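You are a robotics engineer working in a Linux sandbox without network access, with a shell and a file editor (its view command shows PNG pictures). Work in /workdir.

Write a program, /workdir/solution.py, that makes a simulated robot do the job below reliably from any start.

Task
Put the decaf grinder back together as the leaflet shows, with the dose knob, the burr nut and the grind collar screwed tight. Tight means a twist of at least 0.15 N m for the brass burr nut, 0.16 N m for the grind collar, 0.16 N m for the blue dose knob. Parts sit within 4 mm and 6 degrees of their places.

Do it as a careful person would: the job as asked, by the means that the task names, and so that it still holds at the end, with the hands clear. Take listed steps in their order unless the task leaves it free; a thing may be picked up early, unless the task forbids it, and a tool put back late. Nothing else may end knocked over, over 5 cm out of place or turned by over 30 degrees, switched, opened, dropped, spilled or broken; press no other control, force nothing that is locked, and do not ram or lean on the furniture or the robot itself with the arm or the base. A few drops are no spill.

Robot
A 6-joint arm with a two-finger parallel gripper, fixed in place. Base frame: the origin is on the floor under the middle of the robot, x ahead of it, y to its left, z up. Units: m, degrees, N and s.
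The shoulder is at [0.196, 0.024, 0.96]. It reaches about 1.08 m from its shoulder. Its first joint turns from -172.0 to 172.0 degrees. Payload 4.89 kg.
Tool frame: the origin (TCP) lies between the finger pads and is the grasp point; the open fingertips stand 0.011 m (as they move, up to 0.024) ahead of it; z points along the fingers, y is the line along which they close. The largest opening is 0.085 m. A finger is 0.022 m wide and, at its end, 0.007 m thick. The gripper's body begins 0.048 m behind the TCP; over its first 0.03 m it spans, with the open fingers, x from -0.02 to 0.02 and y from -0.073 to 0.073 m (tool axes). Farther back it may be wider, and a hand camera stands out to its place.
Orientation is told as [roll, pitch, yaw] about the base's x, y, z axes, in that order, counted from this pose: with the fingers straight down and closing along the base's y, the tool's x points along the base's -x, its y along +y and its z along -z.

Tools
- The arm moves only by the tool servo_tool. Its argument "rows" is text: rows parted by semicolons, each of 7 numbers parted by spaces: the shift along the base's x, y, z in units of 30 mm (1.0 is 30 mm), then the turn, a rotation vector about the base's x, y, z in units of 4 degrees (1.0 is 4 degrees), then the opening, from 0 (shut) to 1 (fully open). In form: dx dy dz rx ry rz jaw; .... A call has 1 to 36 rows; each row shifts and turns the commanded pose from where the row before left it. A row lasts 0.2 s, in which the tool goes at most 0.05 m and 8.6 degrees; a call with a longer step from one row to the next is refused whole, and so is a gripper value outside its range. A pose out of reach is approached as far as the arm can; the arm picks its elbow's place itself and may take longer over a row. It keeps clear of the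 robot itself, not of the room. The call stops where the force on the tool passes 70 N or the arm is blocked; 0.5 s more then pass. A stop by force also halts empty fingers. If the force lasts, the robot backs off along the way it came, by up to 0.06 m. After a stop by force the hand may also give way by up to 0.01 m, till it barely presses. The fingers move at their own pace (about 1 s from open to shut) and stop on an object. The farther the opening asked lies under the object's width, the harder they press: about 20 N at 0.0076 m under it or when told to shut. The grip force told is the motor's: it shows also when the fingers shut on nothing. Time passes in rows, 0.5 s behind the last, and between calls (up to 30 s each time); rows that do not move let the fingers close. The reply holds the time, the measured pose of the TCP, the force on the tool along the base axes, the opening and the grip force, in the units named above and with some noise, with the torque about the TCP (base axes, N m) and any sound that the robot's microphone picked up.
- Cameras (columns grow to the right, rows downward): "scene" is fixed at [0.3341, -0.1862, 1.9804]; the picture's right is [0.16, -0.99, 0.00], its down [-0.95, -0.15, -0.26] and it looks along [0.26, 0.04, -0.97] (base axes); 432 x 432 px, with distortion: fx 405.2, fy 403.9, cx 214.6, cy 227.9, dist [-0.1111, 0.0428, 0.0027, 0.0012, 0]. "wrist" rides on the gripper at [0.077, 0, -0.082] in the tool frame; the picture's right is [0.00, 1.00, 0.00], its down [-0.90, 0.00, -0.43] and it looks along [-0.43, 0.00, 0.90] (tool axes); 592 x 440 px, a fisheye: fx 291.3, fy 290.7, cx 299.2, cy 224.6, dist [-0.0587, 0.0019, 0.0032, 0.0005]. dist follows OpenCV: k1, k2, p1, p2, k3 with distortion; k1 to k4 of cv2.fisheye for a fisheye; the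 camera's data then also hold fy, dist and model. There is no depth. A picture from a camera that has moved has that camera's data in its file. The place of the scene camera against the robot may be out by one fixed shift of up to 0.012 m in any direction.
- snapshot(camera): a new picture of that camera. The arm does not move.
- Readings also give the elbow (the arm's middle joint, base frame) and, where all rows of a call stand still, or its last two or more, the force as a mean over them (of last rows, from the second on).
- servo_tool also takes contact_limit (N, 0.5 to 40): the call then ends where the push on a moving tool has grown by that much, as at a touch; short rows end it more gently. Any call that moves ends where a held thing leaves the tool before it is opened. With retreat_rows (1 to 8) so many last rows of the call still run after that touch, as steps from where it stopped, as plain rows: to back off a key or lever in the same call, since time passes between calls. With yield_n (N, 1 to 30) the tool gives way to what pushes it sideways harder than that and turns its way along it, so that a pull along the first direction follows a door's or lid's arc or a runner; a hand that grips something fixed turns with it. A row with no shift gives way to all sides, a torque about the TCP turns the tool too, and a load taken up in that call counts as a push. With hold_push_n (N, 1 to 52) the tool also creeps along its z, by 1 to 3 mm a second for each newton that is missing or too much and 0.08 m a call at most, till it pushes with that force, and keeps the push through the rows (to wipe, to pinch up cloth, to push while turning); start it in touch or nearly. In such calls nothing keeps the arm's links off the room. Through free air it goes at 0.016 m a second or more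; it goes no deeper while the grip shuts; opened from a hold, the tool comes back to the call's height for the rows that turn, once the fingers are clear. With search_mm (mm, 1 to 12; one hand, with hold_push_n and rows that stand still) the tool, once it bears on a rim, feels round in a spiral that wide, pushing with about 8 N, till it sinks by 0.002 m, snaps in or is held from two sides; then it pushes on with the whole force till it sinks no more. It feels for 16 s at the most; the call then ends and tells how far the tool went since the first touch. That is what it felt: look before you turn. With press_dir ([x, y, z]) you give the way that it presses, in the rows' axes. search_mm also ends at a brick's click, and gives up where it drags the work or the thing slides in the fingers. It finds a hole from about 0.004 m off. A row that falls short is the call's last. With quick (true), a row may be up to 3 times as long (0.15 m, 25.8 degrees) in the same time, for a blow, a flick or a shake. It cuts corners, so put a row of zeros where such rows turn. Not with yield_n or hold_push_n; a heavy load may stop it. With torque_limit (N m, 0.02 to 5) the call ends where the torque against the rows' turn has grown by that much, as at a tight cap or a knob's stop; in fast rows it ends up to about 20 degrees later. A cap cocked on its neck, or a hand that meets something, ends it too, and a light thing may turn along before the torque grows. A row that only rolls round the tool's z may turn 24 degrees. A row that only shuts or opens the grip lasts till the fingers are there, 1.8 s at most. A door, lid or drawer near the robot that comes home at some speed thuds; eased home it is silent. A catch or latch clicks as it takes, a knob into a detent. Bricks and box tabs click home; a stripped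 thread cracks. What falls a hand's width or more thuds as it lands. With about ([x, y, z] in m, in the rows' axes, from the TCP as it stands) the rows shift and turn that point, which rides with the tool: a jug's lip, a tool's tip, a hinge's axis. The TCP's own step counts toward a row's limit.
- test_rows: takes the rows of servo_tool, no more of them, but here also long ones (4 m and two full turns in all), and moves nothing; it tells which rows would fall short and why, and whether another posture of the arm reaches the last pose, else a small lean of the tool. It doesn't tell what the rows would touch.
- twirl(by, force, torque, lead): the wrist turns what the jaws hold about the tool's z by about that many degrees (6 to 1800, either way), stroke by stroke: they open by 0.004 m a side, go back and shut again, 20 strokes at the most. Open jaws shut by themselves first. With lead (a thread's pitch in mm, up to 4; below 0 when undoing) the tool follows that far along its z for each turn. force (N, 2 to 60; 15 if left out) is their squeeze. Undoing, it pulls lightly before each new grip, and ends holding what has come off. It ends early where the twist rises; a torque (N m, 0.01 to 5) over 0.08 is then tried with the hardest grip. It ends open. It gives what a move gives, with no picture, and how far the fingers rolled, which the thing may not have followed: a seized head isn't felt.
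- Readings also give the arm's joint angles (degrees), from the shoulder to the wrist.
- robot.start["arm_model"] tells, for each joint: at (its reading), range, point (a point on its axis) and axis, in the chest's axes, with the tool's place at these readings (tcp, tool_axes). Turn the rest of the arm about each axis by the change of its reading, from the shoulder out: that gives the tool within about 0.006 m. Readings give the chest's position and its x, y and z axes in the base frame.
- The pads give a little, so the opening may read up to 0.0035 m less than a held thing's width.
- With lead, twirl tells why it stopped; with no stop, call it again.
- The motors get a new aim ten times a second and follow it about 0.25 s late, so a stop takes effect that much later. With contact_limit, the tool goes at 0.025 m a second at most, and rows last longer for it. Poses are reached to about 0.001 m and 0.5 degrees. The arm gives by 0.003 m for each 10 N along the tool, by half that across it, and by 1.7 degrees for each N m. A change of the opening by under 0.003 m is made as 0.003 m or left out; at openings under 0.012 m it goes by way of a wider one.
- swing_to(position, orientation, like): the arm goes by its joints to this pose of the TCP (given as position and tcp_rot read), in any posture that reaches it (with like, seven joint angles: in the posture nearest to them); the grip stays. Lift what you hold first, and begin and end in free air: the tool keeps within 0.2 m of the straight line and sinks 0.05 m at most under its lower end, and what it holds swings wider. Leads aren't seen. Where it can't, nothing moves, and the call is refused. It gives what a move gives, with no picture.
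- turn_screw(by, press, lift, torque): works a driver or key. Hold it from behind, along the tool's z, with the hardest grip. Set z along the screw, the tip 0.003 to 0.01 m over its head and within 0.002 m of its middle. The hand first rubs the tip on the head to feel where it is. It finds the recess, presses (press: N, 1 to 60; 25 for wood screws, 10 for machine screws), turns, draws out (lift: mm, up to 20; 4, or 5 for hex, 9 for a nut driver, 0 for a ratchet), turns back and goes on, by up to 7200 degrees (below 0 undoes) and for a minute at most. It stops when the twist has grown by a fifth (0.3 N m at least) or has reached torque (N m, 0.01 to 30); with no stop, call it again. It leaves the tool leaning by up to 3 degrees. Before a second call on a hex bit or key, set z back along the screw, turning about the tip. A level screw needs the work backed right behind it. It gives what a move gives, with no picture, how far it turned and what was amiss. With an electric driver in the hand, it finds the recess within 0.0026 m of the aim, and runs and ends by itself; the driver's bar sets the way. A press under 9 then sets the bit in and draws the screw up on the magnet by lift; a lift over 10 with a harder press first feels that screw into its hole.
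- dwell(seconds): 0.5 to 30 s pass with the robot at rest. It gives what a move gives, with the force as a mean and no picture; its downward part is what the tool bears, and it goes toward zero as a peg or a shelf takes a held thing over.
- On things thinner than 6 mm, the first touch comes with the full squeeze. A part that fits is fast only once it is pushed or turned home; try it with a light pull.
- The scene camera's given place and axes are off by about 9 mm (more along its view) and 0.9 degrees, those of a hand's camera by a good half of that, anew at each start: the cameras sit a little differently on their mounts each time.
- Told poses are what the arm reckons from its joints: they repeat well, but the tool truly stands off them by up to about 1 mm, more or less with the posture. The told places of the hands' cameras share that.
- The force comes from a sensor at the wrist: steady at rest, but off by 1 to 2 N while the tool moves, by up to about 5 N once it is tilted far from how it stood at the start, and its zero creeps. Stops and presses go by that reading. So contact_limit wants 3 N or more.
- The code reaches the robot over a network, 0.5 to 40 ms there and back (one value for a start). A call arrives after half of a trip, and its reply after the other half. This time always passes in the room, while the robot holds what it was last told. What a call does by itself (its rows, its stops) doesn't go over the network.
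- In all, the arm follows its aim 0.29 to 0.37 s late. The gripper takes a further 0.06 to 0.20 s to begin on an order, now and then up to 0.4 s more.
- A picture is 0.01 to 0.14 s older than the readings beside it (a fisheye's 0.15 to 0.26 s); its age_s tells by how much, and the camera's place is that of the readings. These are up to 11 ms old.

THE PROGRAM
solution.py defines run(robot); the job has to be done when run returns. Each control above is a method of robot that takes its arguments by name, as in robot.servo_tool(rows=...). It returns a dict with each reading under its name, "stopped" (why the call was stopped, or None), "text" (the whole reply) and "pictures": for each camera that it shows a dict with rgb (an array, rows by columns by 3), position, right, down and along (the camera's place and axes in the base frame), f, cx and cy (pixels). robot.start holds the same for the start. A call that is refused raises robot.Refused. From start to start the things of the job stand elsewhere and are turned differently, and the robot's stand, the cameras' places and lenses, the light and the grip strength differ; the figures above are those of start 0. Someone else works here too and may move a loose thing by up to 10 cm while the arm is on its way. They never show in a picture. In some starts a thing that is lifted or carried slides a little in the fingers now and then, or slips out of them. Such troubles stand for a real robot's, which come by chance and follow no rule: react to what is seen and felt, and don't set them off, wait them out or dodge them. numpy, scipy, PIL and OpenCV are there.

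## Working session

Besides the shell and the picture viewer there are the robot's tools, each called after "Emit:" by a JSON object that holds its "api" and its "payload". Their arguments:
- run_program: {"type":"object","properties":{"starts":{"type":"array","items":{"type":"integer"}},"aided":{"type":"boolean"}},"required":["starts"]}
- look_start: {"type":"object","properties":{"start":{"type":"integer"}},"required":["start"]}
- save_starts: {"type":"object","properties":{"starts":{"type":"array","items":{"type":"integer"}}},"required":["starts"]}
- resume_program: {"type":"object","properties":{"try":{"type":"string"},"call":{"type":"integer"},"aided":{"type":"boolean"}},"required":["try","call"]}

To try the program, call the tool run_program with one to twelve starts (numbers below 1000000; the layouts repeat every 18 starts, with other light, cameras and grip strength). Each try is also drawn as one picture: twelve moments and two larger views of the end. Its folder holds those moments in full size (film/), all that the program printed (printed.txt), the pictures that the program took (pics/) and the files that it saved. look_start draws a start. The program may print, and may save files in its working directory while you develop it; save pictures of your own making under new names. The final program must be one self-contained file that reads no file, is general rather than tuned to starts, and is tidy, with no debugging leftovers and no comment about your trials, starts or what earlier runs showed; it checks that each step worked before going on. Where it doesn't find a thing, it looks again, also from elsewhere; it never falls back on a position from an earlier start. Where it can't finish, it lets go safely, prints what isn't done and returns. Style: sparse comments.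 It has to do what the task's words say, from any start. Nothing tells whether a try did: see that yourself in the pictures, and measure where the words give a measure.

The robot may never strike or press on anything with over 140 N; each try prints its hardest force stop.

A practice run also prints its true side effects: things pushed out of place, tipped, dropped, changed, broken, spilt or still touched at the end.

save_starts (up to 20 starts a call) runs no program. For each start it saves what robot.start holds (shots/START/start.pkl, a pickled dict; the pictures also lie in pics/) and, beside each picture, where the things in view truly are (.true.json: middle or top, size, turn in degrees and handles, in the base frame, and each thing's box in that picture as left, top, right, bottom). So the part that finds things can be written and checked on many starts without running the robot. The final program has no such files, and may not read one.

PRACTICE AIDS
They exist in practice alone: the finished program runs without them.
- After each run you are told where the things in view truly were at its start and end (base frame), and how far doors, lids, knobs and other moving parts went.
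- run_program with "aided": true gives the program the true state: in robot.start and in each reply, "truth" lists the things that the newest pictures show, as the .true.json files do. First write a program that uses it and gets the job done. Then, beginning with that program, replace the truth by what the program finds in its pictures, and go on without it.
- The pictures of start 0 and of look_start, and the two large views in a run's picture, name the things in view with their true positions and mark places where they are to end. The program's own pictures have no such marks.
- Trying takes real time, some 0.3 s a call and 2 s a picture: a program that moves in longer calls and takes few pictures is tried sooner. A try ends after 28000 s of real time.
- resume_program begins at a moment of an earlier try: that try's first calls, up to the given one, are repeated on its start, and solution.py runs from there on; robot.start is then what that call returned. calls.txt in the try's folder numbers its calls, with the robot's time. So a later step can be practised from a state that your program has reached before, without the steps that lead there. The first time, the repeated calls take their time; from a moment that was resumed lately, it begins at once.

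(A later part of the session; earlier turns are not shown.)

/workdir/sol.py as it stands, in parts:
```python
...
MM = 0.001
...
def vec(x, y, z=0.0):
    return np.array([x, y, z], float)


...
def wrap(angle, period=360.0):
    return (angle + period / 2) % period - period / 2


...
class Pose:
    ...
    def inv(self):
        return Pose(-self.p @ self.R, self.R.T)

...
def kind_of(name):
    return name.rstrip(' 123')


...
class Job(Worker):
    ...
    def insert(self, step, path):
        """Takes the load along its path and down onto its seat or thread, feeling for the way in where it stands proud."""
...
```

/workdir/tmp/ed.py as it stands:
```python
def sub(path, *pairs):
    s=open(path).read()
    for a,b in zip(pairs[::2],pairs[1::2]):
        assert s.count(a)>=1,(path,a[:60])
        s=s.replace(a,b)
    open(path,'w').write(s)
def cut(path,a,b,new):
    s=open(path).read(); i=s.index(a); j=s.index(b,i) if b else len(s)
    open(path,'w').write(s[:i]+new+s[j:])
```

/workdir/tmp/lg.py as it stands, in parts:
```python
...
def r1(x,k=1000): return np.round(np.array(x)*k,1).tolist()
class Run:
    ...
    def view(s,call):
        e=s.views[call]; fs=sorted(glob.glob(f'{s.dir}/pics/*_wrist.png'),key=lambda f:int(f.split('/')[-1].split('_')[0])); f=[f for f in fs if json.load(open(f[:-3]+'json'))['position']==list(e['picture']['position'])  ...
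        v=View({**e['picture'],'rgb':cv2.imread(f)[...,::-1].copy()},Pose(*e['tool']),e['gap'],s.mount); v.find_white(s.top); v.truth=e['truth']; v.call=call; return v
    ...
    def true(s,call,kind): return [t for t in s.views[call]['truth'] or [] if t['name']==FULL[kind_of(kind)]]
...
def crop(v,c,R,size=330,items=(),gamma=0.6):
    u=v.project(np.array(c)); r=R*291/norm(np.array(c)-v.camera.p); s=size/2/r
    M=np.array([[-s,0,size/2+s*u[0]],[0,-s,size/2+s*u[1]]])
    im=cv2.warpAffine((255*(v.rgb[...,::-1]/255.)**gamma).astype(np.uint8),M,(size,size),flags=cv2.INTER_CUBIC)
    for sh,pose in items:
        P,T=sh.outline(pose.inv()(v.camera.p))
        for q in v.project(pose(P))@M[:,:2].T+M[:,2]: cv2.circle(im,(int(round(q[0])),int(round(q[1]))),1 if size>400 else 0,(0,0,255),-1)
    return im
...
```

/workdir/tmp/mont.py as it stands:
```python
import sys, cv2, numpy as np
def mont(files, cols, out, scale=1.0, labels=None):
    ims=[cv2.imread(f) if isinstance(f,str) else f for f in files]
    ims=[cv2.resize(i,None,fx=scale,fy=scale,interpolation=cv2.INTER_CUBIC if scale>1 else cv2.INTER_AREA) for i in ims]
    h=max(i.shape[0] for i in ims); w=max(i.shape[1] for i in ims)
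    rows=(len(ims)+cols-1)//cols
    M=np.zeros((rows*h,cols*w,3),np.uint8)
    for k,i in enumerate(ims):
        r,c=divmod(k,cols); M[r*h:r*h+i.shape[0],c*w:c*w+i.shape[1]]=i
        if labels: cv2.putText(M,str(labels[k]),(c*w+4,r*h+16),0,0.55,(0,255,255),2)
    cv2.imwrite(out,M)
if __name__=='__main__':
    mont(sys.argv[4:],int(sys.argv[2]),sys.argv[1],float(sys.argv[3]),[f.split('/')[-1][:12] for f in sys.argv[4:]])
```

View /workdir/runs/010_start0/film.png

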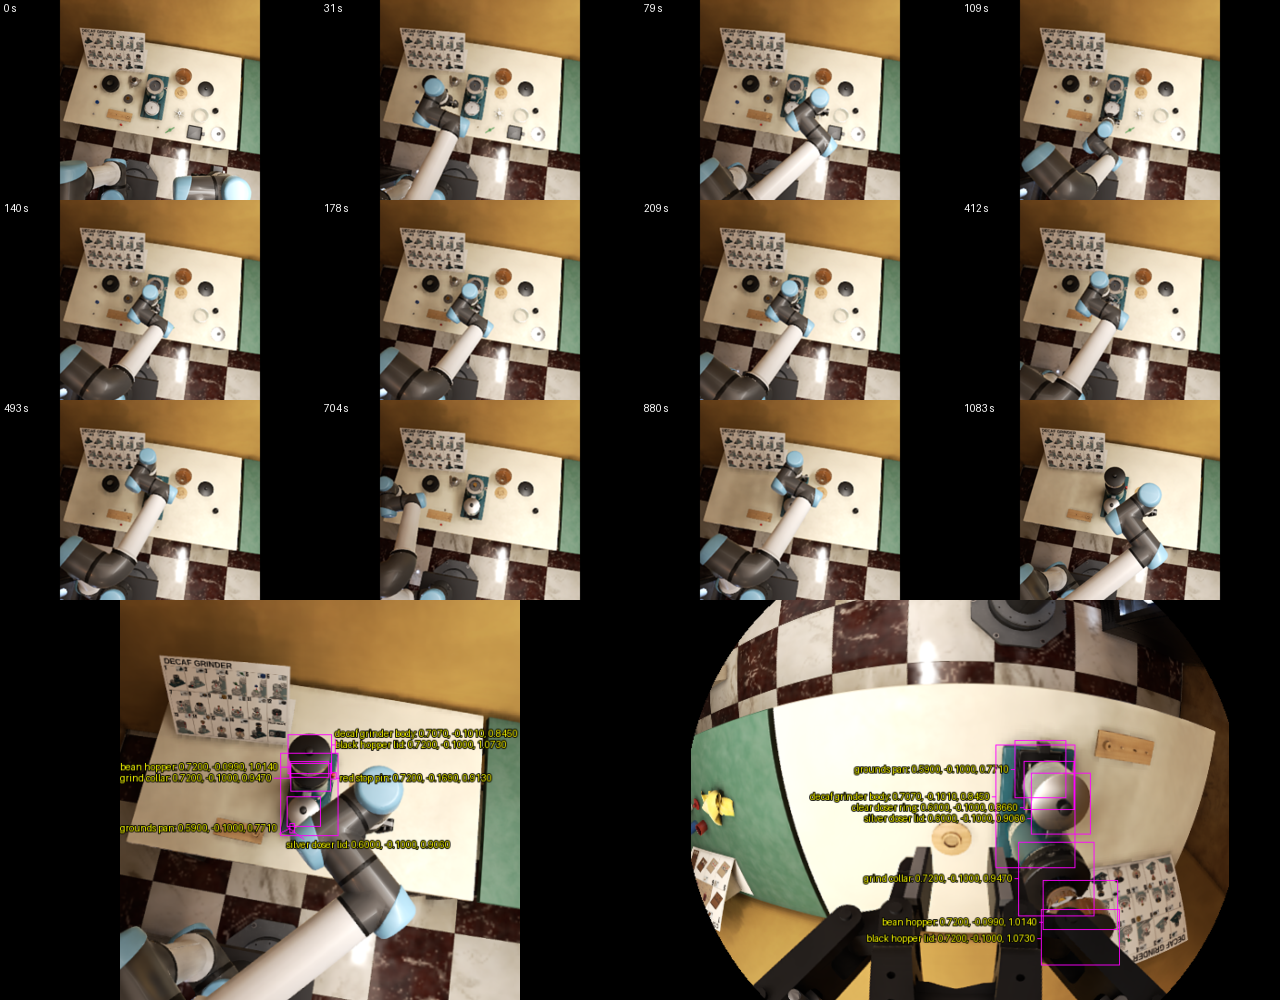

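```bash
cd /workdir && cat > tmp/n1.py <<'E'
from lg import *
import sys
def tr(R,call,kind):
    out=[]
    for t in R.true(call,kind):
        out.append((r1(R.g.inv()(np.array(t.get('middle') or t.get('top')))),t.get('size'),round(wrap(t.get('turn',t.get('turned',0))-R.g.yaw),1)))
    return out
def story(R,kind,words=None):
    for e in R.notes:
        w=e['words']
        if (kind_of(w[1]) if isinstance(w[1],str) else kind_of(w[1][0]))==kind and w[0]!='stray' and (not words or w[0] in words):
            v=e['values']; s=''
            for k,x in v.items():
                if isinstance(x,tuple) and len(x)==2 and k!='tool':
                    P=R.g.inv()*Pose(*x); s+=f' {k} {r1(P.p)} yaw {P.yaw:.1f} tilt {P.tilt:.1f}'
                elif k=='height': s+=f' h {x*1000:.1f}'
                elif isinstance(x,float): s+=f' {k} {x:.2f}'
                elif k=='found': s+=str({n:(round(a,2),r1(R.g.inv()(b)),round(c)) for n,(a,b,c) in x.items()})
                elif k!='tool': s+=f' {k} {str(x)[:90]}'
            print(e['call'],w,s,tr(R,e['call'],kind) if e['call'] in R.views else '')
if __name__=='__main__':
    for n in sys.argv[2].split(','):
        print('==',n); story(Run(n),sys.argv[1],sys.argv[3].split(',') if len(sys.argv)>3 else None)
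E
python3 - <<'E'
import sys; sys.path.insert(0,'tmp')
from lg import *
R=Run('010_start9'); print([t for t in R.views[45]['truth'] if 'pan' in t['name']])
E
PYTHONPATH=tmp python3 tmp/n1.py pan 010_start0,010_start6,010_start8,010_start9,010_start1,010_start12,010_start3,010_start10 gripped,hover,lowered,seen
```

```text
[{'name': 'grounds pan', 'centre': [0.741, -0.05, 0.773], 'size': [0.09, 0.114, 0.026], 'yaw': -90.0, 'tilt': 3, 'foot_top_z': [0.758, 0.789]}]Traceback (most recent call last):
  File "/workdir/tmp/n1.py", line 1, in <module>
    from lg import *
  File "/workdir/tmp/lg.py", line 2, in <module>
    from sol import *
  File "/workdir/sol.py", line 8, in <module>
    import cv2
ModuleNotFoundError: No module named 'cv2'
```

```bash
cd /workdir && python3 - <<'E'
import sys; sys.path.insert(0,'tmp')
from ed import *
sub('tmp/n1.py',"from lg import *\nimport sys","import sys; sys.path.insert(0,'tmp')\nfrom lg import *",
"out.append((r1(R.g.inv()(np.array(t.get('middle') or t.get('top')))),t.get('size'),round(wrap(t.get('turn',t.get('turned',0))-R.g.yaw),1)))",
"out.append((r1(R.g.inv()(np.array(t['centre']))),round(wrap(t['yaw']-R.g.yaw),1),t.get('tilt',0),r1(np.array(t['foot_top_z'])-0.74)))")
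E
python3 tmp/n1.py pan 010_start0,010_start6,010_start8,010_start9,010_start1,010_start12,010_start3,010_start10 gripped,hover,lowered,seen
```

```text
== 010_start0
39 ('gripped', 'pan')  pose [-216.8, -301.2, -0.9] yaw 88.6 tilt 0.0 old [-216.7, -301.7, -0.6] yaw 88.5 tilt 0.0 [([-217.7, -311.4, 13.3], -0.9, 0, [0.0, 26.0])]
42 ('hover', 'pan')  pose [-230.2, -0.1, 50.4] yaw 0.1 tilt 0.3 old [-230.2, -0.1, 50.3] yaw 0.1 tilt 0.3 [([-240.3, -0.4, 65.3], -89.9, 0, [51.0, 78.0])]
45 ('lowered', 'pan')  h -1.2 pose [-119.7, -0.4, 16.8] yaw 0.2 tilt 0.1 
48 ('seen', 'pan')  score 0.58 pose [-119.2, 1.7, 17.9] yaw 1.2 tilt 0.0 old [-120.0, 0.0, 18.0] yaw 0.0 tilt 0.0 [([-130.3, -0.2, 31.3], -89.9, 0, [18.0, 44.0])]
== 010_start6
34 ('gripped', 'pan')  pose [-218.7, -348.0, -0.8] yaw 93.9 tilt 0.0 old [-218.4, -348.0, -0.5] yaw 93.7 tilt 0.0 [([-218.7, -358.0, 13.6], 3.7, 0, [0.0, 26.0])]
50 ('gripped', 'pan')  pose [-216.2, -373.3, -0.8] yaw 103.8 tilt 0.0 old [-216.4, -373.2, -0.5] yaw 104.0 tilt 0.0 [([-213.8, -383.0, 13.6], 13.7, 0, [0.0, 26.0])]
53 ('hover', 'pan')  pose [-174.6, -94.1, 50.6] yaw 0.4 tilt 0.2 old [-174.6, -94.1, 50.8] yaw 0.4 tilt 0.2 [([-184.4, -95.1, 65.6], -89.3, 0, [51.0, 78.0])]
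55 ('lowered', 'pan')  h -0.9 pose [-119.7, -0.8, 17.1] yaw -0.2 tilt 0.2 
58 ('seen', 'pan')  score 0.17 pose [-119.3, 1.1, 18.0] yaw 1.1 tilt 0.0 old [-120.0, -0.0, 18.0] yaw -0.0 tilt 0.0 [([-128.9, -1.4, 31.6], -90.3, 0, [18.0, 44.0])]
60 ('seen', 'pan')  score 0.12 pose [-120.7, -0.6, 18.0] yaw 0.3 tilt 0.0 old [-120.0, -0.0, 18.0] yaw -0.0 tilt 0.0 [([-128.9, -1.4, 31.6], -90.3, 0, [18.0, 44.0])]
== 010_start8
34 ('gripped', 'pan')  pose [-207.9, -296.3, -1.0] yaw 87.1 tilt 0.0 old [-207.9, -296.6, -0.4] yaw 87.1 tilt 0.0 [([-208.4, -305.4, 13.7], -3.1, 0, [0.0, 26.0])]
37 ('hover', 'pan')  pose [-230.4, -0.1, 50.6] yaw 0.2 tilt 0.3 old [-230.4, -0.1, 50.5] yaw 0.2 tilt 0.3 [([-240.0, -0.4, 64.7], -90.1, 0, [51.0, 78.0])]
39 ('lowered', 'pan')  h -0.8 pose [-119.9, -0.2, 17.2] yaw -0.3 tilt 0.2 
42 ('seen', 'pan')  score 0.56 pose [-118.8, 2.4, 18.0] yaw 1.5 tilt 0.0 old [-120.0, 0.0, 18.0] yaw -0.0 tilt 0.0 [([-130.0, 0.5, 31.7], -90.1, 0, [18.0, 44.0])]
== 010_start9
36 ('gripped', 'pan')  pose [-197.4, -277.8, -0.9] yaw 100.2 tilt 0.0 old [-197.4, -278.5, -0.2] yaw 100.2 tilt 0.0 [([-196.4, -286.2, 13.7], 9.9, 0, [0.0, 26.0])]
39 ('hover', 'pan')  pose [-230.2, -0.8, 50.3] yaw 0.2 tilt 0.2 old [-230.2, -0.8, 50.2] yaw 0.2 tilt 0.2 [([-239.0, -0.1, 64.7], -90.1, 0, [51.0, 77.0])]
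42 ('lowered', 'pan')  h 4.3 pose [-119.8, -0.9, 22.3] yaw -0.4 tilt 0.2 
45 ('seen', 'pan')  score 0.59 pose [-117.5, 2.3, 18.1] yaw 0.9 tilt 0.0 old [-120.0, 0.0, 18.0] yaw -0.0 tilt 0.0 [([-129.0, 0.7, 33.7], -90.1, 3, [18.0, 49.0])]
47 ('seen', 'pan')  score 0.13 pose [-120.0, 1.1, 18.0] yaw 1.0 tilt 0.0 old [-120.0, 0.0, 18.0] yaw -0.0 tilt 0.0 [([-129.0, 0.7, 33.7], -90.1, 3, [18.0, 49.0])]
== 010_start1
35 ('gripped', 'pan')  pose [-192.9, -291.5, -1.0] yaw 94.5 tilt 0.0 old [-192.8, -291.6, -0.5] yaw 94.4 tilt 0.0 [([-192.7, -300.5, 13.3], 4.2, 0, [0.0, 26.0])]
38 ('hover', 'pan')  pose [-230.1, -0.4, 50.6] yaw -0.2 tilt 0.2 old [-230.1, -0.4, 50.6] yaw -0.2 tilt 0.2 [([-239.4, -0.1, 64.3], -89.8, 0, [51.0, 77.0])]
41 ('lowered', 'pan')  h -1.0 pose [-119.0, -0.5, 17.0] yaw -0.1 tilt 0.3 
44 ('seen', 'pan')  score 0.59 pose [-117.9, -2.2, 17.8] yaw -1.8 tilt 0.0 old [-120.0, -0.0, 18.0] yaw 0.0 tilt 0.0 [([-128.4, -0.5, 31.3], -89.8, 0, [18.0, 44.0])]
46 ('seen', 'pan')  score 0.09 pose [-119.7, 1.4, 18.0] yaw 2.0 tilt 0.0 old [-120.0, -0.0, 18.0] yaw 0.0 tilt 0.0 [([-128.4, -0.5, 31.3], -89.8, 0, [18.0, 44.0])]
== 010_start12
34 ('gripped', 'pan')  pose [-212.4, -308.7, -1.1] yaw 88.0 tilt 0.0 old [-212.4, -311.1, -0.6] yaw 88.1 tilt 0.0 [([-213.1, -319.3, 12.8], -1.9, 0, [0.0, 26.0])]
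37 ('hover', 'pan')  pose [-230.4, -0.4, 49.7] yaw 0.1 tilt 0.3 old [-230.4, -0.4, 49.8] yaw 0.1 tilt 0.3 [([-241.2, -0.4, 63.8], -89.9, 0, [51.0, 77.0])]
41 ('lowered', 'pan')  h -0.9 pose [-119.2, -0.5, 17.1] yaw 0.0 tilt 0.3 
44 ('seen', 'pan')  score 0.52 pose [-120.7, 1.5, 17.9] yaw 1.8 tilt 0.0 old [-120.0, -0.0, 18.0] yaw 0.0 tilt 0.0 [([-130.9, -0.3, 30.8], -89.9, 0, [18.0, 44.0])]
== 010_start3
35 ('gripped', 'pan')  pose [-182.8, -278.1, -1.0] yaw 90.4 tilt 0.0 old [-182.3, -278.7, -0.4] yaw 89.9 tilt 0.0 [([-182.8, -289.1, 13.8], 0.0, 0, [0.0, 26.0])]
38 ('hover', 'pan')  pose [-229.9, 0.0, 50.6] yaw 0.2 tilt 0.2 old [-229.9, 0.0, 50.6] yaw 0.2 tilt 0.2 [([-240.8, -0.1, 65.8], -90.0, 0, [51.0, 78.0])]
44 ('lowered', 'pan')  h -1.4 pose [-119.0, -0.1, 16.6] yaw 0.3 tilt 0.1 
47 ('seen', 'pan')  score 0.61 pose [-119.4, -1.2, 18.0] yaw -2.1 tilt 0.0 old [-120.0, -0.0, 18.0] yaw 0.0 tilt 0.0 [([-129.8, -0.1, 31.8], -90.0, 0, [18.0, 44.0])]
== 010_start10
34 ('gripped', 'pan')  pose [-247.1, -283.8, -0.6] yaw -65.6 tilt 0.0 old [-246.7, -283.9, -0.1] yaw -65.5 tilt 0.0 [([-251.2, -275.5, 13.4], -156.1, 0, [0.0, 26.0])]
37 ('hover', 'pan')  pose [-229.8, 0.4, 49.1] yaw -0.0 tilt 0.1 old [-229.8, 0.4, 49.3] yaw -0.0 tilt 0.1 [([-239.6, 0.4, 63.4], -90.1, 0, [49.0, 76.0])]
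39 ('lowered', 'pan')  h -0.6 pose [-119.9, -0.4, 17.4] yaw 0.1 tilt 0.2 
42 ('seen', 'pan')  score 0.48 pose [-118.2, -1.2, 17.9] yaw -1.6 tilt 0.0 old [-120.0, 0.0, 18.0] yaw -0.0 tilt 0.0 [([-129.6, 0.2, 31.4], -90.1, 0, [18.0, 44.0])]
```

```bash
cd /workdir && cat > tmp/n2.py <<'E'
import sys; sys.path.insert(0,'tmp')
from lg import *
ims=[];lab=[]
for n,c in (('010_start9',45),('010_start9',47),('010_start9',53),('010_start1',44),('010_start6',58),('010_start0',48)):
    R=Run(n); v=R.view(c); ims.append(crop(v,R.g(vec(-140,0,25)*MM),0.09,500,gamma=0.5)); lab.append(f'{n} {c}')
mont(ims,3,'tmp/a.png',1,lab)
E
python3 tmp/n2.py
```

```text
(no output)
```

View /workdir/tmp/a.png

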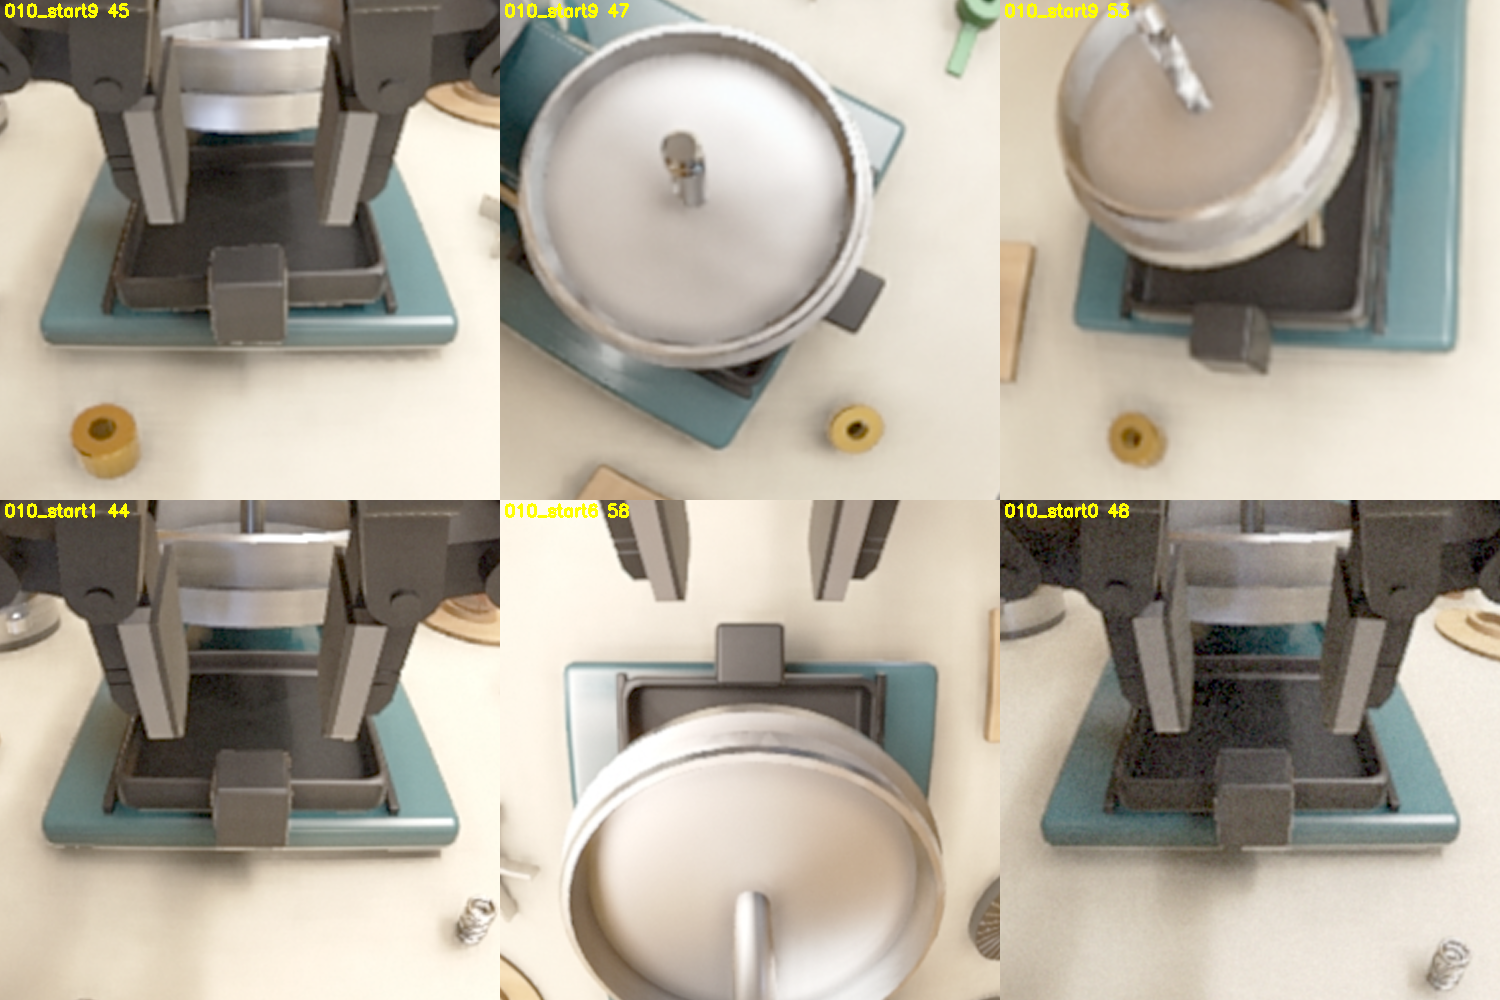

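```bash
cd /workdir && python3 tmp/n1.py knob 010_start12 | cut -c1-250; python3 tmp/n1.py burr 010_start3 | cut -c1-250 | head -8;  python3 tmp/n1.py 'hopper lid' 010_start8,010_start0,010_start10 | cut -c1-250 | cut -c1-260; python3 tmp/n1.py hopper 010_start10 | cut -c1-250; python3 tmp/n1.py sweeper 010_start0 | cut -c1-250;  python3 tmp/n1.py spring 010_start10 | cut -c1-200
```

```text
== 010_start12
84 ('sight', 'knob')  score 0.89 pose [-160.6, 375.0, 0.1] yaw 0.0 tilt 0.0 old [-160.1, 375.0, -0.3] yaw 0.0 tilt 0.0 [([-161.2, 374.5, 6.8], 104.1, 0, [0.0, 13.0])]
86 ('sight', 'knob')  score 0.81 pose [-160.4, 374.7, 0.0] yaw 0.0 tilt 0.0 old [-160.6, 375.0, 0.1] yaw 0.0 tilt 0.0 [([-161.2, 374.5, 6.8], 104.1, 0, [0.0, 13.0])]
89 ('gripped', 'knob')  pose [-160.7, 375.0, 0.1] yaw -0.0 tilt 0.0 old [-160.5, 374.9, 0.0] yaw 0.0 tilt 0.0 [([-161.2, 374.5, 6.8], 104.1, 0, [0.0, 13.0])]
114 ('search', ['knob']) {'knob': (0.59, [-164.3, 127.9, 8.1], 0)} [([-170.7, 122.7, 28.8], 78.1, 0, [22.0, 35.0])]
116 ('sight', 'knob')  score 0.00 pose [-163.2, 131.3, 8.0] yaw 0.0 tilt 0.0 old [-164.3, 127.9, 8.1] yaw 0.0 tilt 0.0 [([-170.7, 122.7, 28.8], 78.1, 0, [22.0, 35.0])]
122 ('search', ['knob']) {'knob': (0.41, [-164.1, 126.7, 8.1], 0)} [([-170.7, 122.7, 28.8], 78.1, 0, [22.0, 35.0])]
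124 ('sight', 'knob')  score 0.00 pose [-163.4, 131.4, 8.0] yaw 0.0 tilt 0.0 old [-164.1, 126.7, 8.1] yaw 0.0 tilt 0.0 [([-170.7, 122.7, 28.8], 78.1, 0, [22.0, 35.0])]
146 ('search', ['knob']) {'knob': (0.54, [-164.5, 126.8, 8.1], 0)} [([-170.7, 122.7, 28.8], 78.1, 0, [22.0, 35.0])]
148 ('sight', 'knob')  score 0.00 pose [-162.3, 131.8, 8.0] yaw 0.0 tilt 0.0 old [-164.5, 126.8, 8.1] yaw 0.0 tilt 0.0 [([-170.7, 122.7, 28.8], 78.1, 0, [22.0, 35.0])]
186 ('search', ['knob']) {} [([-170.7, 122.7, 28.8], 78.1, 0, [22.0, 35.0])]
224 ('search', ['knob']) {} [([-170.7, 122.7, 28.8], 78.1, 0, [22.0, 35.0])]
== 010_start3
164 ('sight', 'burr')  score 0.38 pose [-253.0, 11.2, -0.0] yaw 0.0 tilt 0.0 old [-252.9, 11.8, 0.1] yaw 0.0 tilt 0.0 [([-252.8, 11.9, 13.8], 22.0, 0, [0.0, 26.0])]
166 ('sight', 'burr')  score 0.12 pose [-253.2, 11.4, 0.1] yaw 0.0 tilt 0.0 old [-253.0, 11.2, -0.0] yaw 0.0 tilt 0.0 [([-252.8, 11.9, 13.8], 22.0, 0, [0.0, 26.0])]
170 ('sight', 'burr')  score 0.42 pose [-252.9, 11.5, 0.0] yaw 0.0 tilt 0.0 old [-253.0, 11.2, -0.0] yaw 0.0 tilt 0.0 [([-252.8, 11.9, 13.8], 22.0, 0, [0.0, 26.0])]
172 ('sight', 'burr')  score 0.12 pose [-253.0, 11.3, 0.1] yaw 0.0 tilt 0.0 old [-252.9, 11.5, 0.0] yaw 0.0 tilt 0.0 [([-252.8, 11.9, 13.8], 22.0, 0, [0.0, 26.0])]
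176 ('sight', 'burr')  score 0.39 pose [-253.0, 11.4, -0.0] yaw 0.0 tilt 0.0 old [-252.9, 11.5, 0.0] yaw 0.0 tilt 0.0 [([-252.8, 11.9, 13.8], 22.0, 0, [0.0, 26.0])]
178 ('sight', 'burr')  score 0.12 pose [-253.0, 11.1, 0.0] yaw 0.0 tilt 0.0 old [-253.0, 11.4, -0.0] yaw 0.0 tilt 0.0 [([-252.8, 11.9, 13.8], 22.0, 0, [0.0, 26.0])]
182 ('sight', 'burr')  score 0.36 pose [-252.8, 11.2, -0.0] yaw 0.0 tilt 0.0 old [-253.0, 11.4, -0.0] yaw 0.0 tilt 0.0 [([-252.8, 11.9, 13.8], 22.0, 0, [0.0, 26.0])]
== 010_start8
414 ('sight', 'hopper lid')  score 0.70 pose [234.9, -387.1, -0.0] yaw -0.0 tilt 0.0 old [234.6, -386.0, -0.3] yaw -0.0 tilt 0.0 [([234.5, -385.9, 15.7], -104.1, 0, [0.0, 29.0])]
416 ('sight', 'hopper lid')  score 0.00 pose [234.9, -387.1, -0.0] yaw -0.0 tilt 0.0 old [234.9, -387.1, -0.0] yaw -0.0 tilt 0.0 [([234.5, -385.9, 15.7], -104.1, 0, [0.0, 29.0])]
420 ('sight', 'hopper lid')  score 0.78 pose [234.8, -386.7, -0.0] yaw -0.0 tilt 0.0 old [234.9, -387.1, -0.0] yaw -0.0 tilt 0.0 [([234.5, -385.9, 15.7], -104.1, 0, [0.0, 29.0])]
422 ('sight', 'hopper lid')  score 0.00 pose [234.8, -386.7, -0.0] yaw -0.0 tilt 0.0 old [234.8, -386.7, -0.0] yaw -0.0 tilt 0.0 [([234.5, -385.9, 15.7], -104.1, 0, [0.0, 29.0])]
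426 ('sight', 'hopper lid')  score 0.80 pose [234.6, -386.8, -0.0] yaw -0.0 tilt 0.0 old [234.8, -386.7, -0.0] yaw -0.0 tilt 0.0 [([234.5, -385.9, 15.7], -104.1, 0, [0.0, 29.0])]
428 ('sight', 'hopper lid')  score 0.00 pose [234.6, -386.8, -0.0] yaw -0.0 tilt 0.0 old [234.6, -386.8, -0.0] yaw -0.0 tilt 0.0 [([234.5, -385.9, 15.7], -104.1, 0, [0.0, 29.0])]
432 ('sight', 'hopper lid')  score 0.78 pose [234.5, -386.6, -0.1] yaw -0.0 tilt 0.0 old [234.6, -386.8, -0.0] yaw -0.0 tilt 0.0 [([234.5, -385.9, 15.7], -104.1, 0, [0.0, 29.0])]
434 ('sight', 'hopper lid')  score 0.00 pose [234.5, -386.6, -0.1] yaw -0.0 tilt 0.0 old [234.5, -386.6, -0.1] yaw -0.0 tilt 0.0 [([234.5, -385.9, 15.7], -104.1, 0, [0.0, 29.0])]
438 ('sight', 'hopper lid')  score 0.79 pose [234.8, -386.5, -0.0] yaw -0.0 tilt 0.0 old [234.5, -386.6, -0.1] yaw -0.0 tilt 0.0 [([234.5, -385.9, 15.7], -104.1, 0, [0.0, 29.0])]
440 ('sight', 'hopper lid')  score 0.00 pose [234.8, -386.5, -0.0] yaw -0.0 tilt 0.0 old [234.8, -386.5, -0.0] yaw -0.0 tilt 0.0 [([234.5, -385.9, 15.7], -104.1, 0, [0.0, 29.0])]
444 ('sight', 'hopper lid')  score 0.79 pose [235.3, -387.1, 0.0] yaw -0.0 tilt 0.0 old [234.8, -386.5, -0.0] yaw -0.0 tilt 0.0 [([234.5, -385.9, 15.7], -104.1, 0, [0.0, 29.0])]
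446 ('sight', 'hopper lid')  score 0.00 pose [235.3, -387.1, 0.0] yaw -0.0 tilt 0.0 old [235.3, -387.1, 0.0] yaw -0.0 tilt 0.0 [([234.5, -385.9, 15.7], -104.1, 0, [0.0, 29.0])]
450 ('sight', 'hopper lid')  score 0.79 pose [234.8, -386.9, -0.1] yaw -0.0 tilt 0.0 old [235.3, -387.1, 0.0] yaw -0.0 tilt 0.0 [([234.5, -385.9, 15.7], -104.1, 0, [0.0, 29.0])]
452 ('sight', 'hopper lid')  score 0.00 pose [234.8, -386.9, -0.1] yaw -0.0 tilt 0.0 old [234.8, -386.9, -0.1] yaw -0.0 tilt 0.0 [([234.5, -385.9, 15.7], -104.1, 0, [0.0, 29.0])]
456 ('sight', 'hopper lid')  score 0.80 pose [234.7, -387.1, -0.1] yaw -0.0 tilt 0.0 old [234.8, -386.9, -0.1] yaw -0.0 tilt 0.0 [([234.5, -385.9, 15.7], -104.1, 0, [0.0, 29.0])]
458 ('sight', 'hopper lid')  score 0.00 pose [234.7, -387.1, -0.1] yaw -0.0 tilt 0.0 old [234.7, -387.1, -0.1] yaw -0.0 tilt 0.0 [([234.5, -385.9, 15.7], -104.1, 0, [0.0, 29.0])]
== 010_start0
356 ('sight', 'hopper lid')  score 0.92 pose [103.8, -344.8, -0.1] yaw 0.0 tilt 0.0 old [104.2, -344.4, -0.5] yaw 0.0 tilt 0.0 [([103.3, -344.9, 15.3], -112.9, 0, [0.0, 29.0])]
358 ('sight', 'hopper lid')  score 0.89 pose [103.6, -344.6, 0.3] yaw 0.0 tilt 0.0 old [103.8, -344.8, -0.1] yaw 0.0 tilt 0.0 [([103.3, -344.9, 15.3], -112.9, 0, [0.0, 29.0])]
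361 ('gripped', 'hopper lid')  pose [103.7, -344.5, 0.4] yaw -0.0 tilt 0.0 old [103.7, -344.6, 0.3] yaw 0.0 tilt 0.0 [([103.3, -344.9, 15.3], -112.9, 0, [0.0, 30.0])]
370 ('search', ['hopper lid']) {'hopper lid': (0.92, [102.8, -344.1, -0.2], 0)} [([102.3, -344.9, 15.3], -113.9, 0, [0.0, 29.0])]
372 ('sight', 'hopper lid')  score 0.92 pose [102.6, -344.2, -0.2] yaw 0.0 tilt 0.0 old [102.8, -344.1, -0.2] yaw 0.0 tilt 0.0 [([102.3, -344.9, 15.3], -113.9, 0, [0.0, 29.0])]
374 ('sight', 'hopper lid')  score 0.89 pose [102.5, -344.4, 0.1] yaw 0.0 tilt 0.0 old [102.6, -344.2, -0.2] yaw 0.0 tilt 0.0 [([102.3, -344.9, 15.3], -113.9, 0, [0.0, 29.0])]
377 ('gripped', 'hopper lid')  pose [102.5, -344.0, 0.4] yaw -0.0 tilt 0.0 old [102.6, -344.3, 0.1] yaw 0.0 tilt 0.0 [([102.3, -343.9, 15.3], -113.9, 0, [0.0, 30.0])]
380 ('hover', 'hopper lid')  pose [-0.6, 0.1, 337.9] yaw 14.8 tilt 0.3 old [-0.6, 0.1, 337.8] yaw 14.8 tilt 0.3 [([-0.3, -0.0, 352.3], -98.9, 0, [337.0, 367.0])]
383 ('lowered', 'hopper lid')  h -0.2 pose [0.0, 0.3, 318.3] yaw 14.9 tilt 0.4 
386 ('seen', 'hopper lid')  score 0.82 pose [-0.1, 0.0, 318.2] yaw 15.0 tilt 0.0 old [-0.2, 0.6, 318.5] yaw 15.0 tilt 0.0 [([-0.3, -0.0, 333.3], -98.9, 0, [318.0, 347.0])]
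== 010_start10
389 ('sight', 'hopper lid')  score 0.89 pose [170.3, -330.0, -0.1] yaw -0.0 tilt 0.0 old [171.0, -329.1, -0.4] yaw -0.0 tilt 0.0 [([169.7, -329.5, 15.4], -71.1, 0, [0.0, 29.0])]
391 ('sight', 'hopper lid')  score 0.86 pose [170.2, -330.1, 0.1] yaw -0.0 tilt 0.0 old [170.3, -330.0, -0.1] yaw -0.0 tilt 0.0 [([169.7, -329.5, 15.4], -71.1, 0, [0.0, 29.0])]
394 ('gripped', 'hopper lid')  pose [170.2, -329.8, 0.3] yaw -0.0 tilt 0.0 old [170.5, -329.8, 0.1] yaw -0.0 tilt 0.0 [([169.7, -329.5, 15.4], -71.1, 0, [0.0, 30.0])]
397 ('hover', 'hopper lid')  pose [-0.3, 0.2, 337.2] yaw 14.9 tilt 0.3 old [-0.3, 0.2, 337.1] yaw 14.9 tilt 0.3 [([-0.6, -0.1, 351.4], -56.1, 0, [336.0, 367.0])]
399 ('lowered', 'hopper lid')  h 0.1 pose [-0.2, 0.0, 318.6] yaw 15.0 tilt 0.3 
402 ('seen', 'hopper lid')  score 0.84 pose [-1.0, -0.1, 318.5] yaw 15.0 tilt 0.0 old [-0.5, -0.0, 318.5] yaw 15.0 tilt 0.0 [([-1.6, -0.1, 333.4], -56.1, 0, [318.0, 347.0])]
== 010_start10
303 ('sight', 'hopper')  score 0.71 pose [144.7, -143.1, 13.4] yaw 59.7 tilt 60.5 old [145.4, -142.3, 13.2] yaw 59.6 tilt 60.5 [([166.2, -105.5, 38.4], 36.9, 61, [-42.0, 119.0])]
305 ('sight', 'hopper')  score 0.74 pose [144.1, -142.9, 13.4] yaw 59.2 tilt 60.5 old [144.7, -143.1, 13.4] yaw 59.7 tilt 60.5 [([166.2, -105.5, 38.4], 36.9, 61, [-42.0, 119.0])]
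311 ('sight', 'hopper')  score 0.73 pose [150.5, -143.5, 13.4] yaw 63.1 tilt 60.5 old [144.1, -142.9, 13.4] yaw 59.2 tilt 60.5 [([169.2, -104.5, 38.4], 40.9, 61, [-42.0, 119.0])]
313 ('sight', 'hopper')  score 0.75 pose [149.8, -143.1, 13.5] yaw 62.7 tilt 60.5 old [150.5, -143.5, 13.4] yaw 63.1 tilt 60.5 [([169.2, -104.5, 38.4], 40.9, 61, [-42.0, 119.0])]
320 ('sight', 'hopper')  score 0.72 pose [154.2, -143.0, 13.3] yaw 65.8 tilt 60.5 old [149.8, -143.1, 13.5] yaw 62.7 tilt 60.5 [([171.2, -103.5, 38.4], 43.9, 61, [-42.0, 119.0])]
322 ('sight', 'hopper')  score 0.75 pose [153.7, -143.1, 13.4] yaw 65.4 tilt 60.5 old [154.2, -143.0, 13.3] yaw 65.8 tilt 60.5 [([171.2, -103.5, 38.4], 43.9, 61, [-42.0, 119.0])]
329 ('sight', 'hopper')  score 0.72 pose [159.9, -142.9, 13.4] yaw 69.0 tilt 60.5 old [153.7, -143.1, 13.4] yaw 65.4 tilt 60.5 [([175.2, -102.5, 38.4], 46.9, 61, [-42.0, 119.0])]
331 ('sight', 'hopper')  score 0.75 pose [159.6, -142.8, 13.4] yaw 68.7 tilt 60.5 old [159.9, -142.9, 13.4] yaw 69.0 tilt 60.5 [([175.2, -102.5, 38.4], 46.9, 61, [-42.0, 119.0])]
339 ('sight', 'hopper')  score 0.72 pose [163.4, -143.1, 13.4] yaw 71.2 tilt 60.5 old [159.6, -142.8, 13.4] yaw 68.7 tilt 60.5 [([177.2, -102.5, 38.4], 48.9, 61, [-42.0, 119.0])]
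341 ('sight', 'hopper')  score 0.77 pose [163.0, -142.8, 13.4] yaw 70.9 tilt 60.5 old [163.4, -143.1, 13.4] yaw 71.2 tilt 60.5 [([177.2, -102.5, 38.4], 48.9, 61, [-42.0, 119.0])]
348 ('sight', 'hopper')  score 0.72 pose [168.6, -142.4, 13.4] yaw 74.2 tilt 60.5 old [163.0, -142.8, 13.4] yaw 70.9 tilt 60.5 [([180.2, -100.5, 38.4], 51.9, 61, [-42.0, 119.0])]
350 ('sight', 'hopper')  score 0.77 pose [168.6, -142.5, 13.1] yaw 74.2 tilt 60.5 old [168.6, -142.4, 13.4] yaw 74.2 tilt 60.5 [([180.2, -100.5, 38.4], 51.9, 61, [-42.0, 119.0])]
354 ('gripped', 'hopper')  pose [173.0, -142.7, 13.2] yaw 77.9 tilt 60.5 old [169.0, -142.6, 13.1] yaw 74.2 tilt 60.5 [([182.2, -99.5, 39.4], 50.9, 59, [-44.0, 122.0])]
356 ('hover', 'hopper')  pose [-0.5, -0.1, 251.5] yaw 59.6 tilt 0.2 old [-0.5, -0.1, 252.0] yaw 59.6 tilt 0.2 [([-1.6, -1.1, 302.4], 44.9, 2, [250.0, 355.0])]
359 ('lowered', 'hopper')  h -0.3 pose [0.2, -0.2, 223.7] yaw 60.1 tilt 0.2 
362 ('seen', 'hopper')  score 0.59 pose [-0.5, -0.0, 224.4] yaw 60.0 tilt 0.0 old [0.0, 0.0, 224.0] yaw 60.0 tilt 0.0 [([-0.6, -0.1, 274.4], 46.9, 0, [224.0, 324.0])]
== 010_start0
71 ('sight', 'sweeper')  score 0.79 pose [-226.3, -137.7, -0.0] yaw 130.1 tilt 0.0 old [-225.9, -137.2, -0.3] yaw 130.1 tilt 0.0 [([-227.0, -137.4, 8.3], 130.1, 0, [0.0, 16.0])]
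73 ('sight', 'sweeper')  score 0.78 pose [-226.6, -138.0, -0.0] yaw 129.9 tilt 0.0 old [-226.3, -137.7, -0.0] yaw 130.1 tilt 0.0 [([-227.0, -137.4, 8.3], 130.1, 0, [0.0, 16.0])]
76 ('gripped', 'sweeper')  pose [-226.2, -137.7, 0.0] yaw 130.0 tilt 0.0 old [-226.2, -137.7, -0.0] yaw 129.9 tilt 0.0 [([-226.0, -137.4, 8.3], 130.1, 0, [0.0, 16.0])]
78 ('hover', 'sweeper')  pose [-120.6, 1.5, 161.3] yaw 90.3 tilt 0.4 old [-120.6, 1.5, 161.3] yaw 90.3 tilt 0.4 [([-120.3, 1.8, 170.3], 96.1, 0, [161.0, 178.0])]
80 ('lowered', 'sweeper')  h -0.5 pose [-119.7, -0.6, 120.5] yaw 89.8 tilt 0.3 
83 ('seen', 'sweeper')  score 0.47 pose [-119.8, -0.2, 121.0] yaw 95.7 tilt 0.0 old [-120.0, 0.0, 121.0] yaw 90.0 tilt 0.0 [([-120.3, -0.2, 129.3], 96.1, 0, [121.0, 137.0])]
85 ('seen', 'sweeper')  score 0.60 pose [-119.7, 0.1, 121.0] yaw 95.9 tilt 0.0 old [-120.0, 0.0, 121.0] yaw 90.0 tilt 0.0 [([-120.3, -0.2, 129.3], 96.1, 0, [121.0, 137.0])]
89 ('sight', 'sweeper')  score 0.58 pose [-119.6, 0.1, 121.0] yaw 96.1 tilt 0.0 old [-119.7, 0.1, 121.0] yaw 95.9 tilt 0.0 [([-120.3, -0.2, 129.3], 96.1, 0, [121.0, 137.0])]
91 ('sight', 'sweeper')  score 0.69 pose [-119.5, -0.1, 121.0] yaw 96.1 tilt 0.0 old [-119.6, 0.1, 121.0] yaw 96.1 tilt 0.0 [([-120.3, -0.2, 129.3], 96.1, 0, [121.0, 137.0])]
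94 ('gripped', 'sweeper')  pose [-119.5, 0.3, 120.9] yaw 97.4 tilt 0.0 old [-119.3, 0.2, 121.0] yaw 96.1 tilt 0.0 [([-120.3, 0.8, 129.3], 97.1, 0, [121.0, 137.0])]
100 ('lowered', 'sweeper')  h -0.2 pose [-120.0, -0.3, 120.8] yaw 90.2 tilt 0.2 
103 ('seen', 'sweeper')  score 0.65 pose [-120.3, -0.1, 120.9] yaw 90.7 tilt 0.0 old [-120.0, 0.0, 121.0] yaw 90.0 tilt 0.0 [([-120.3, -0.2, 129.3], 90.1, 0, [121.0, 137.0])]
== 010_start10
176 ('sight', 'spring 1')  score 0.95 pose [-229.1, 250.0, 5.2] yaw 90.0 tilt 90.0 old [-228.2, 249.4, 5.2] yaw 105.0 tilt 90.0 [([12.7, 113.8, 8.4], 158.9, 0, [0.0, 16.0]), ([-231.0, 256.4, 8.4], -68
178 ('sight', 'spring 1')  score 0.93 pose [-230.3, 256.5, 0.0] yaw -0.0 tilt 0.0 old [-229.1, 250.0, 5.2] yaw 90.0 tilt 90.0 [([12.7, 113.8, 8.4], 158.9, 0, [0.0, 16.0]), ([-231.0, 256.4, 8.4], -68.1
182 ('sight', 'spring 1')  score 0.95 pose [-230.6, 256.8, 0.0] yaw -0.0 tilt 0.0 old [-230.3, 256.5, 0.0] yaw -0.0 tilt 0.0 [([12.7, 113.8, 8.4], 158.9, 0, [0.0, 16.0]), ([-231.0, 256.4, 8.4], -68.1,
184 ('sight', 'spring 1')  score 0.95 pose [-230.6, 256.2, 0.0] yaw -0.0 tilt 0.0 old [-230.6, 256.8, 0.0] yaw -0.0 tilt 0.0 [([-231.0, 256.4, 8.4], -68.1, 0, [0.0, 16.0])]
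189 ('gripped', 'spring 1')  pose [-230.4, 255.6, 0.0] yaw -0.0 tilt 0.0 old [-230.4, 255.6, 0.0] yaw -0.0 tilt 0.0 [([-231.0, 255.4, 8.4], -68.1, 0, [0.0, 16.0]), ([-79.7, 373.1, 8.4], 175.9, 0, [0.0
198 ('lowered', 'spring 1')  h 0.4 pose [43.7, -0.0, 187.9] yaw -15.2 tilt 0.5 
201 ('seen', 'spring 1')  score 0.90 pose [44.1, -0.3, 187.5] yaw -15.0 tilt 0.0 old [44.0, 0.0, 187.5] yaw -15.0 tilt 0.0 [([12.7, 113.8, 8.4], 158.9, 0, [0.0, 16.0]), ([43.4, -0.2, 196.4], -83.1, 0,
204 ('sight', 'spring 2')  score 0.95 pose [-78.5, 366.9, 5.2] yaw 90.0 tilt 90.0 old [-80.3, 374.3, 0.0] yaw -0.0 tilt 0.0 [([12.7, 113.8, 8.4], 158.9, 0, [0.0, 16.0]), ([-79.7, 373.1, 8.4], 175.9, 0
206 ('sight', 'spring 2')  score 0.93 pose [-79.4, 374.0, 0.0] yaw -0.0 tilt 0.0 old [-78.5, 366.9, 5.2] yaw 90.0 tilt 90.0 [([12.7, 113.8, 8.4], 158.9, 0, [0.0, 16.0]), ([-79.7, 373.1, 8.4], 175.9, 0
210 ('sight', 'spring 2')  score 0.94 pose [-79.1, 374.0, 0.0] yaw -0.0 tilt 0.0 old [-79.4, 374.0, 0.0] yaw -0.0 tilt 0.0 [([12.7, 113.8, 8.4], 158.9, 0, [0.0, 16.0]), ([-79.7, 373.1, 8.4], 175.9, 0,
212 ('sight', 'spring 2')  score 0.95 pose [-79.4, 373.7, 0.0] yaw -0.0 tilt 0.0 old [-79.1, 374.0, 0.0] yaw -0.0 tilt 0.0 [([12.7, 113.8, 8.4], 158.9, 0, [0.0, 16.0]), ([-79.7, 373.1, 8.4], 175.9, 0,
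215 ('gripped', 'spring 2')  pose [-79.3, 373.5, 0.0] yaw -0.0 tilt 0.0 old [-79.3, 373.5, 0.0] yaw -0.0 tilt 0.0 [([12.7, 113.8, 8.4], 158.9, 0, [0.0, 16.0]), ([-79.7, 373.1, 8.4], 169.9, 0, [0.0, 16
223 ('lowered', 'spring 2')  h 0.4 pose [-22.2, 38.2, 187.9] yaw -29.7 tilt 0.4 
226 ('seen', 'spring 2')  score 0.72 pose [-22.0, 36.9, 187.5] yaw -30.0 tilt 0.0 old [-22.0, 38.1, 187.5] yaw -30.0 tilt 0.0 [([12.7, 113.8, 8.4], 158.9, 0, [0.0, 16.0]), ([44.4, -0.2, 196.4], -90.1,
229 ('sight', 'spring 3')  score 0.96 pose [13.1, 113.6, 0.0] yaw -0.0 tilt 0.0 old [13.7, 114.8, 0.0] yaw -0.0 tilt 0.0 [([12.7, 113.8, 8.4], 158.9, 0, [0.0, 16.0]), ([44.4, -0.2, 196.4], -90.1, 0, [
231 ('sight', 'spring 3')  score 0.96 pose [13.1, 113.9, 0.0] yaw -0.0 tilt 0.0 old [13.1, 113.6, 0.0] yaw -0.0 tilt 0.0 [([12.7, 113.8, 8.4], 158.9, 0, [0.0, 16.0])]
234 ('gripped', 'spring 3')  pose [13.2, 113.8, 0.0] yaw -0.0 tilt 0.0 old [13.2, 113.8, 0.0] yaw -0.0 tilt 0.0 [([12.7, 113.8, 8.4], 157.9, 0, [0.0, 16.0])]
240 ('lowered', 'spring 3')  h 0.6 pose [-22.1, -38.5, 188.1] yaw -15.0 tilt 0.3 
243 ('seen', 'spring 3')  score 0.81 pose [-22.4, -37.8, 187.5] yaw -15.0 tilt 0.0 old [-22.0, -38.1, 187.5] yaw -15.0 tilt 0.0 [([-22.7, -38.1, 196.4], 142.9, 0, [188.0, 204.0]), ([-23.5, 37.9, 196.4
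```

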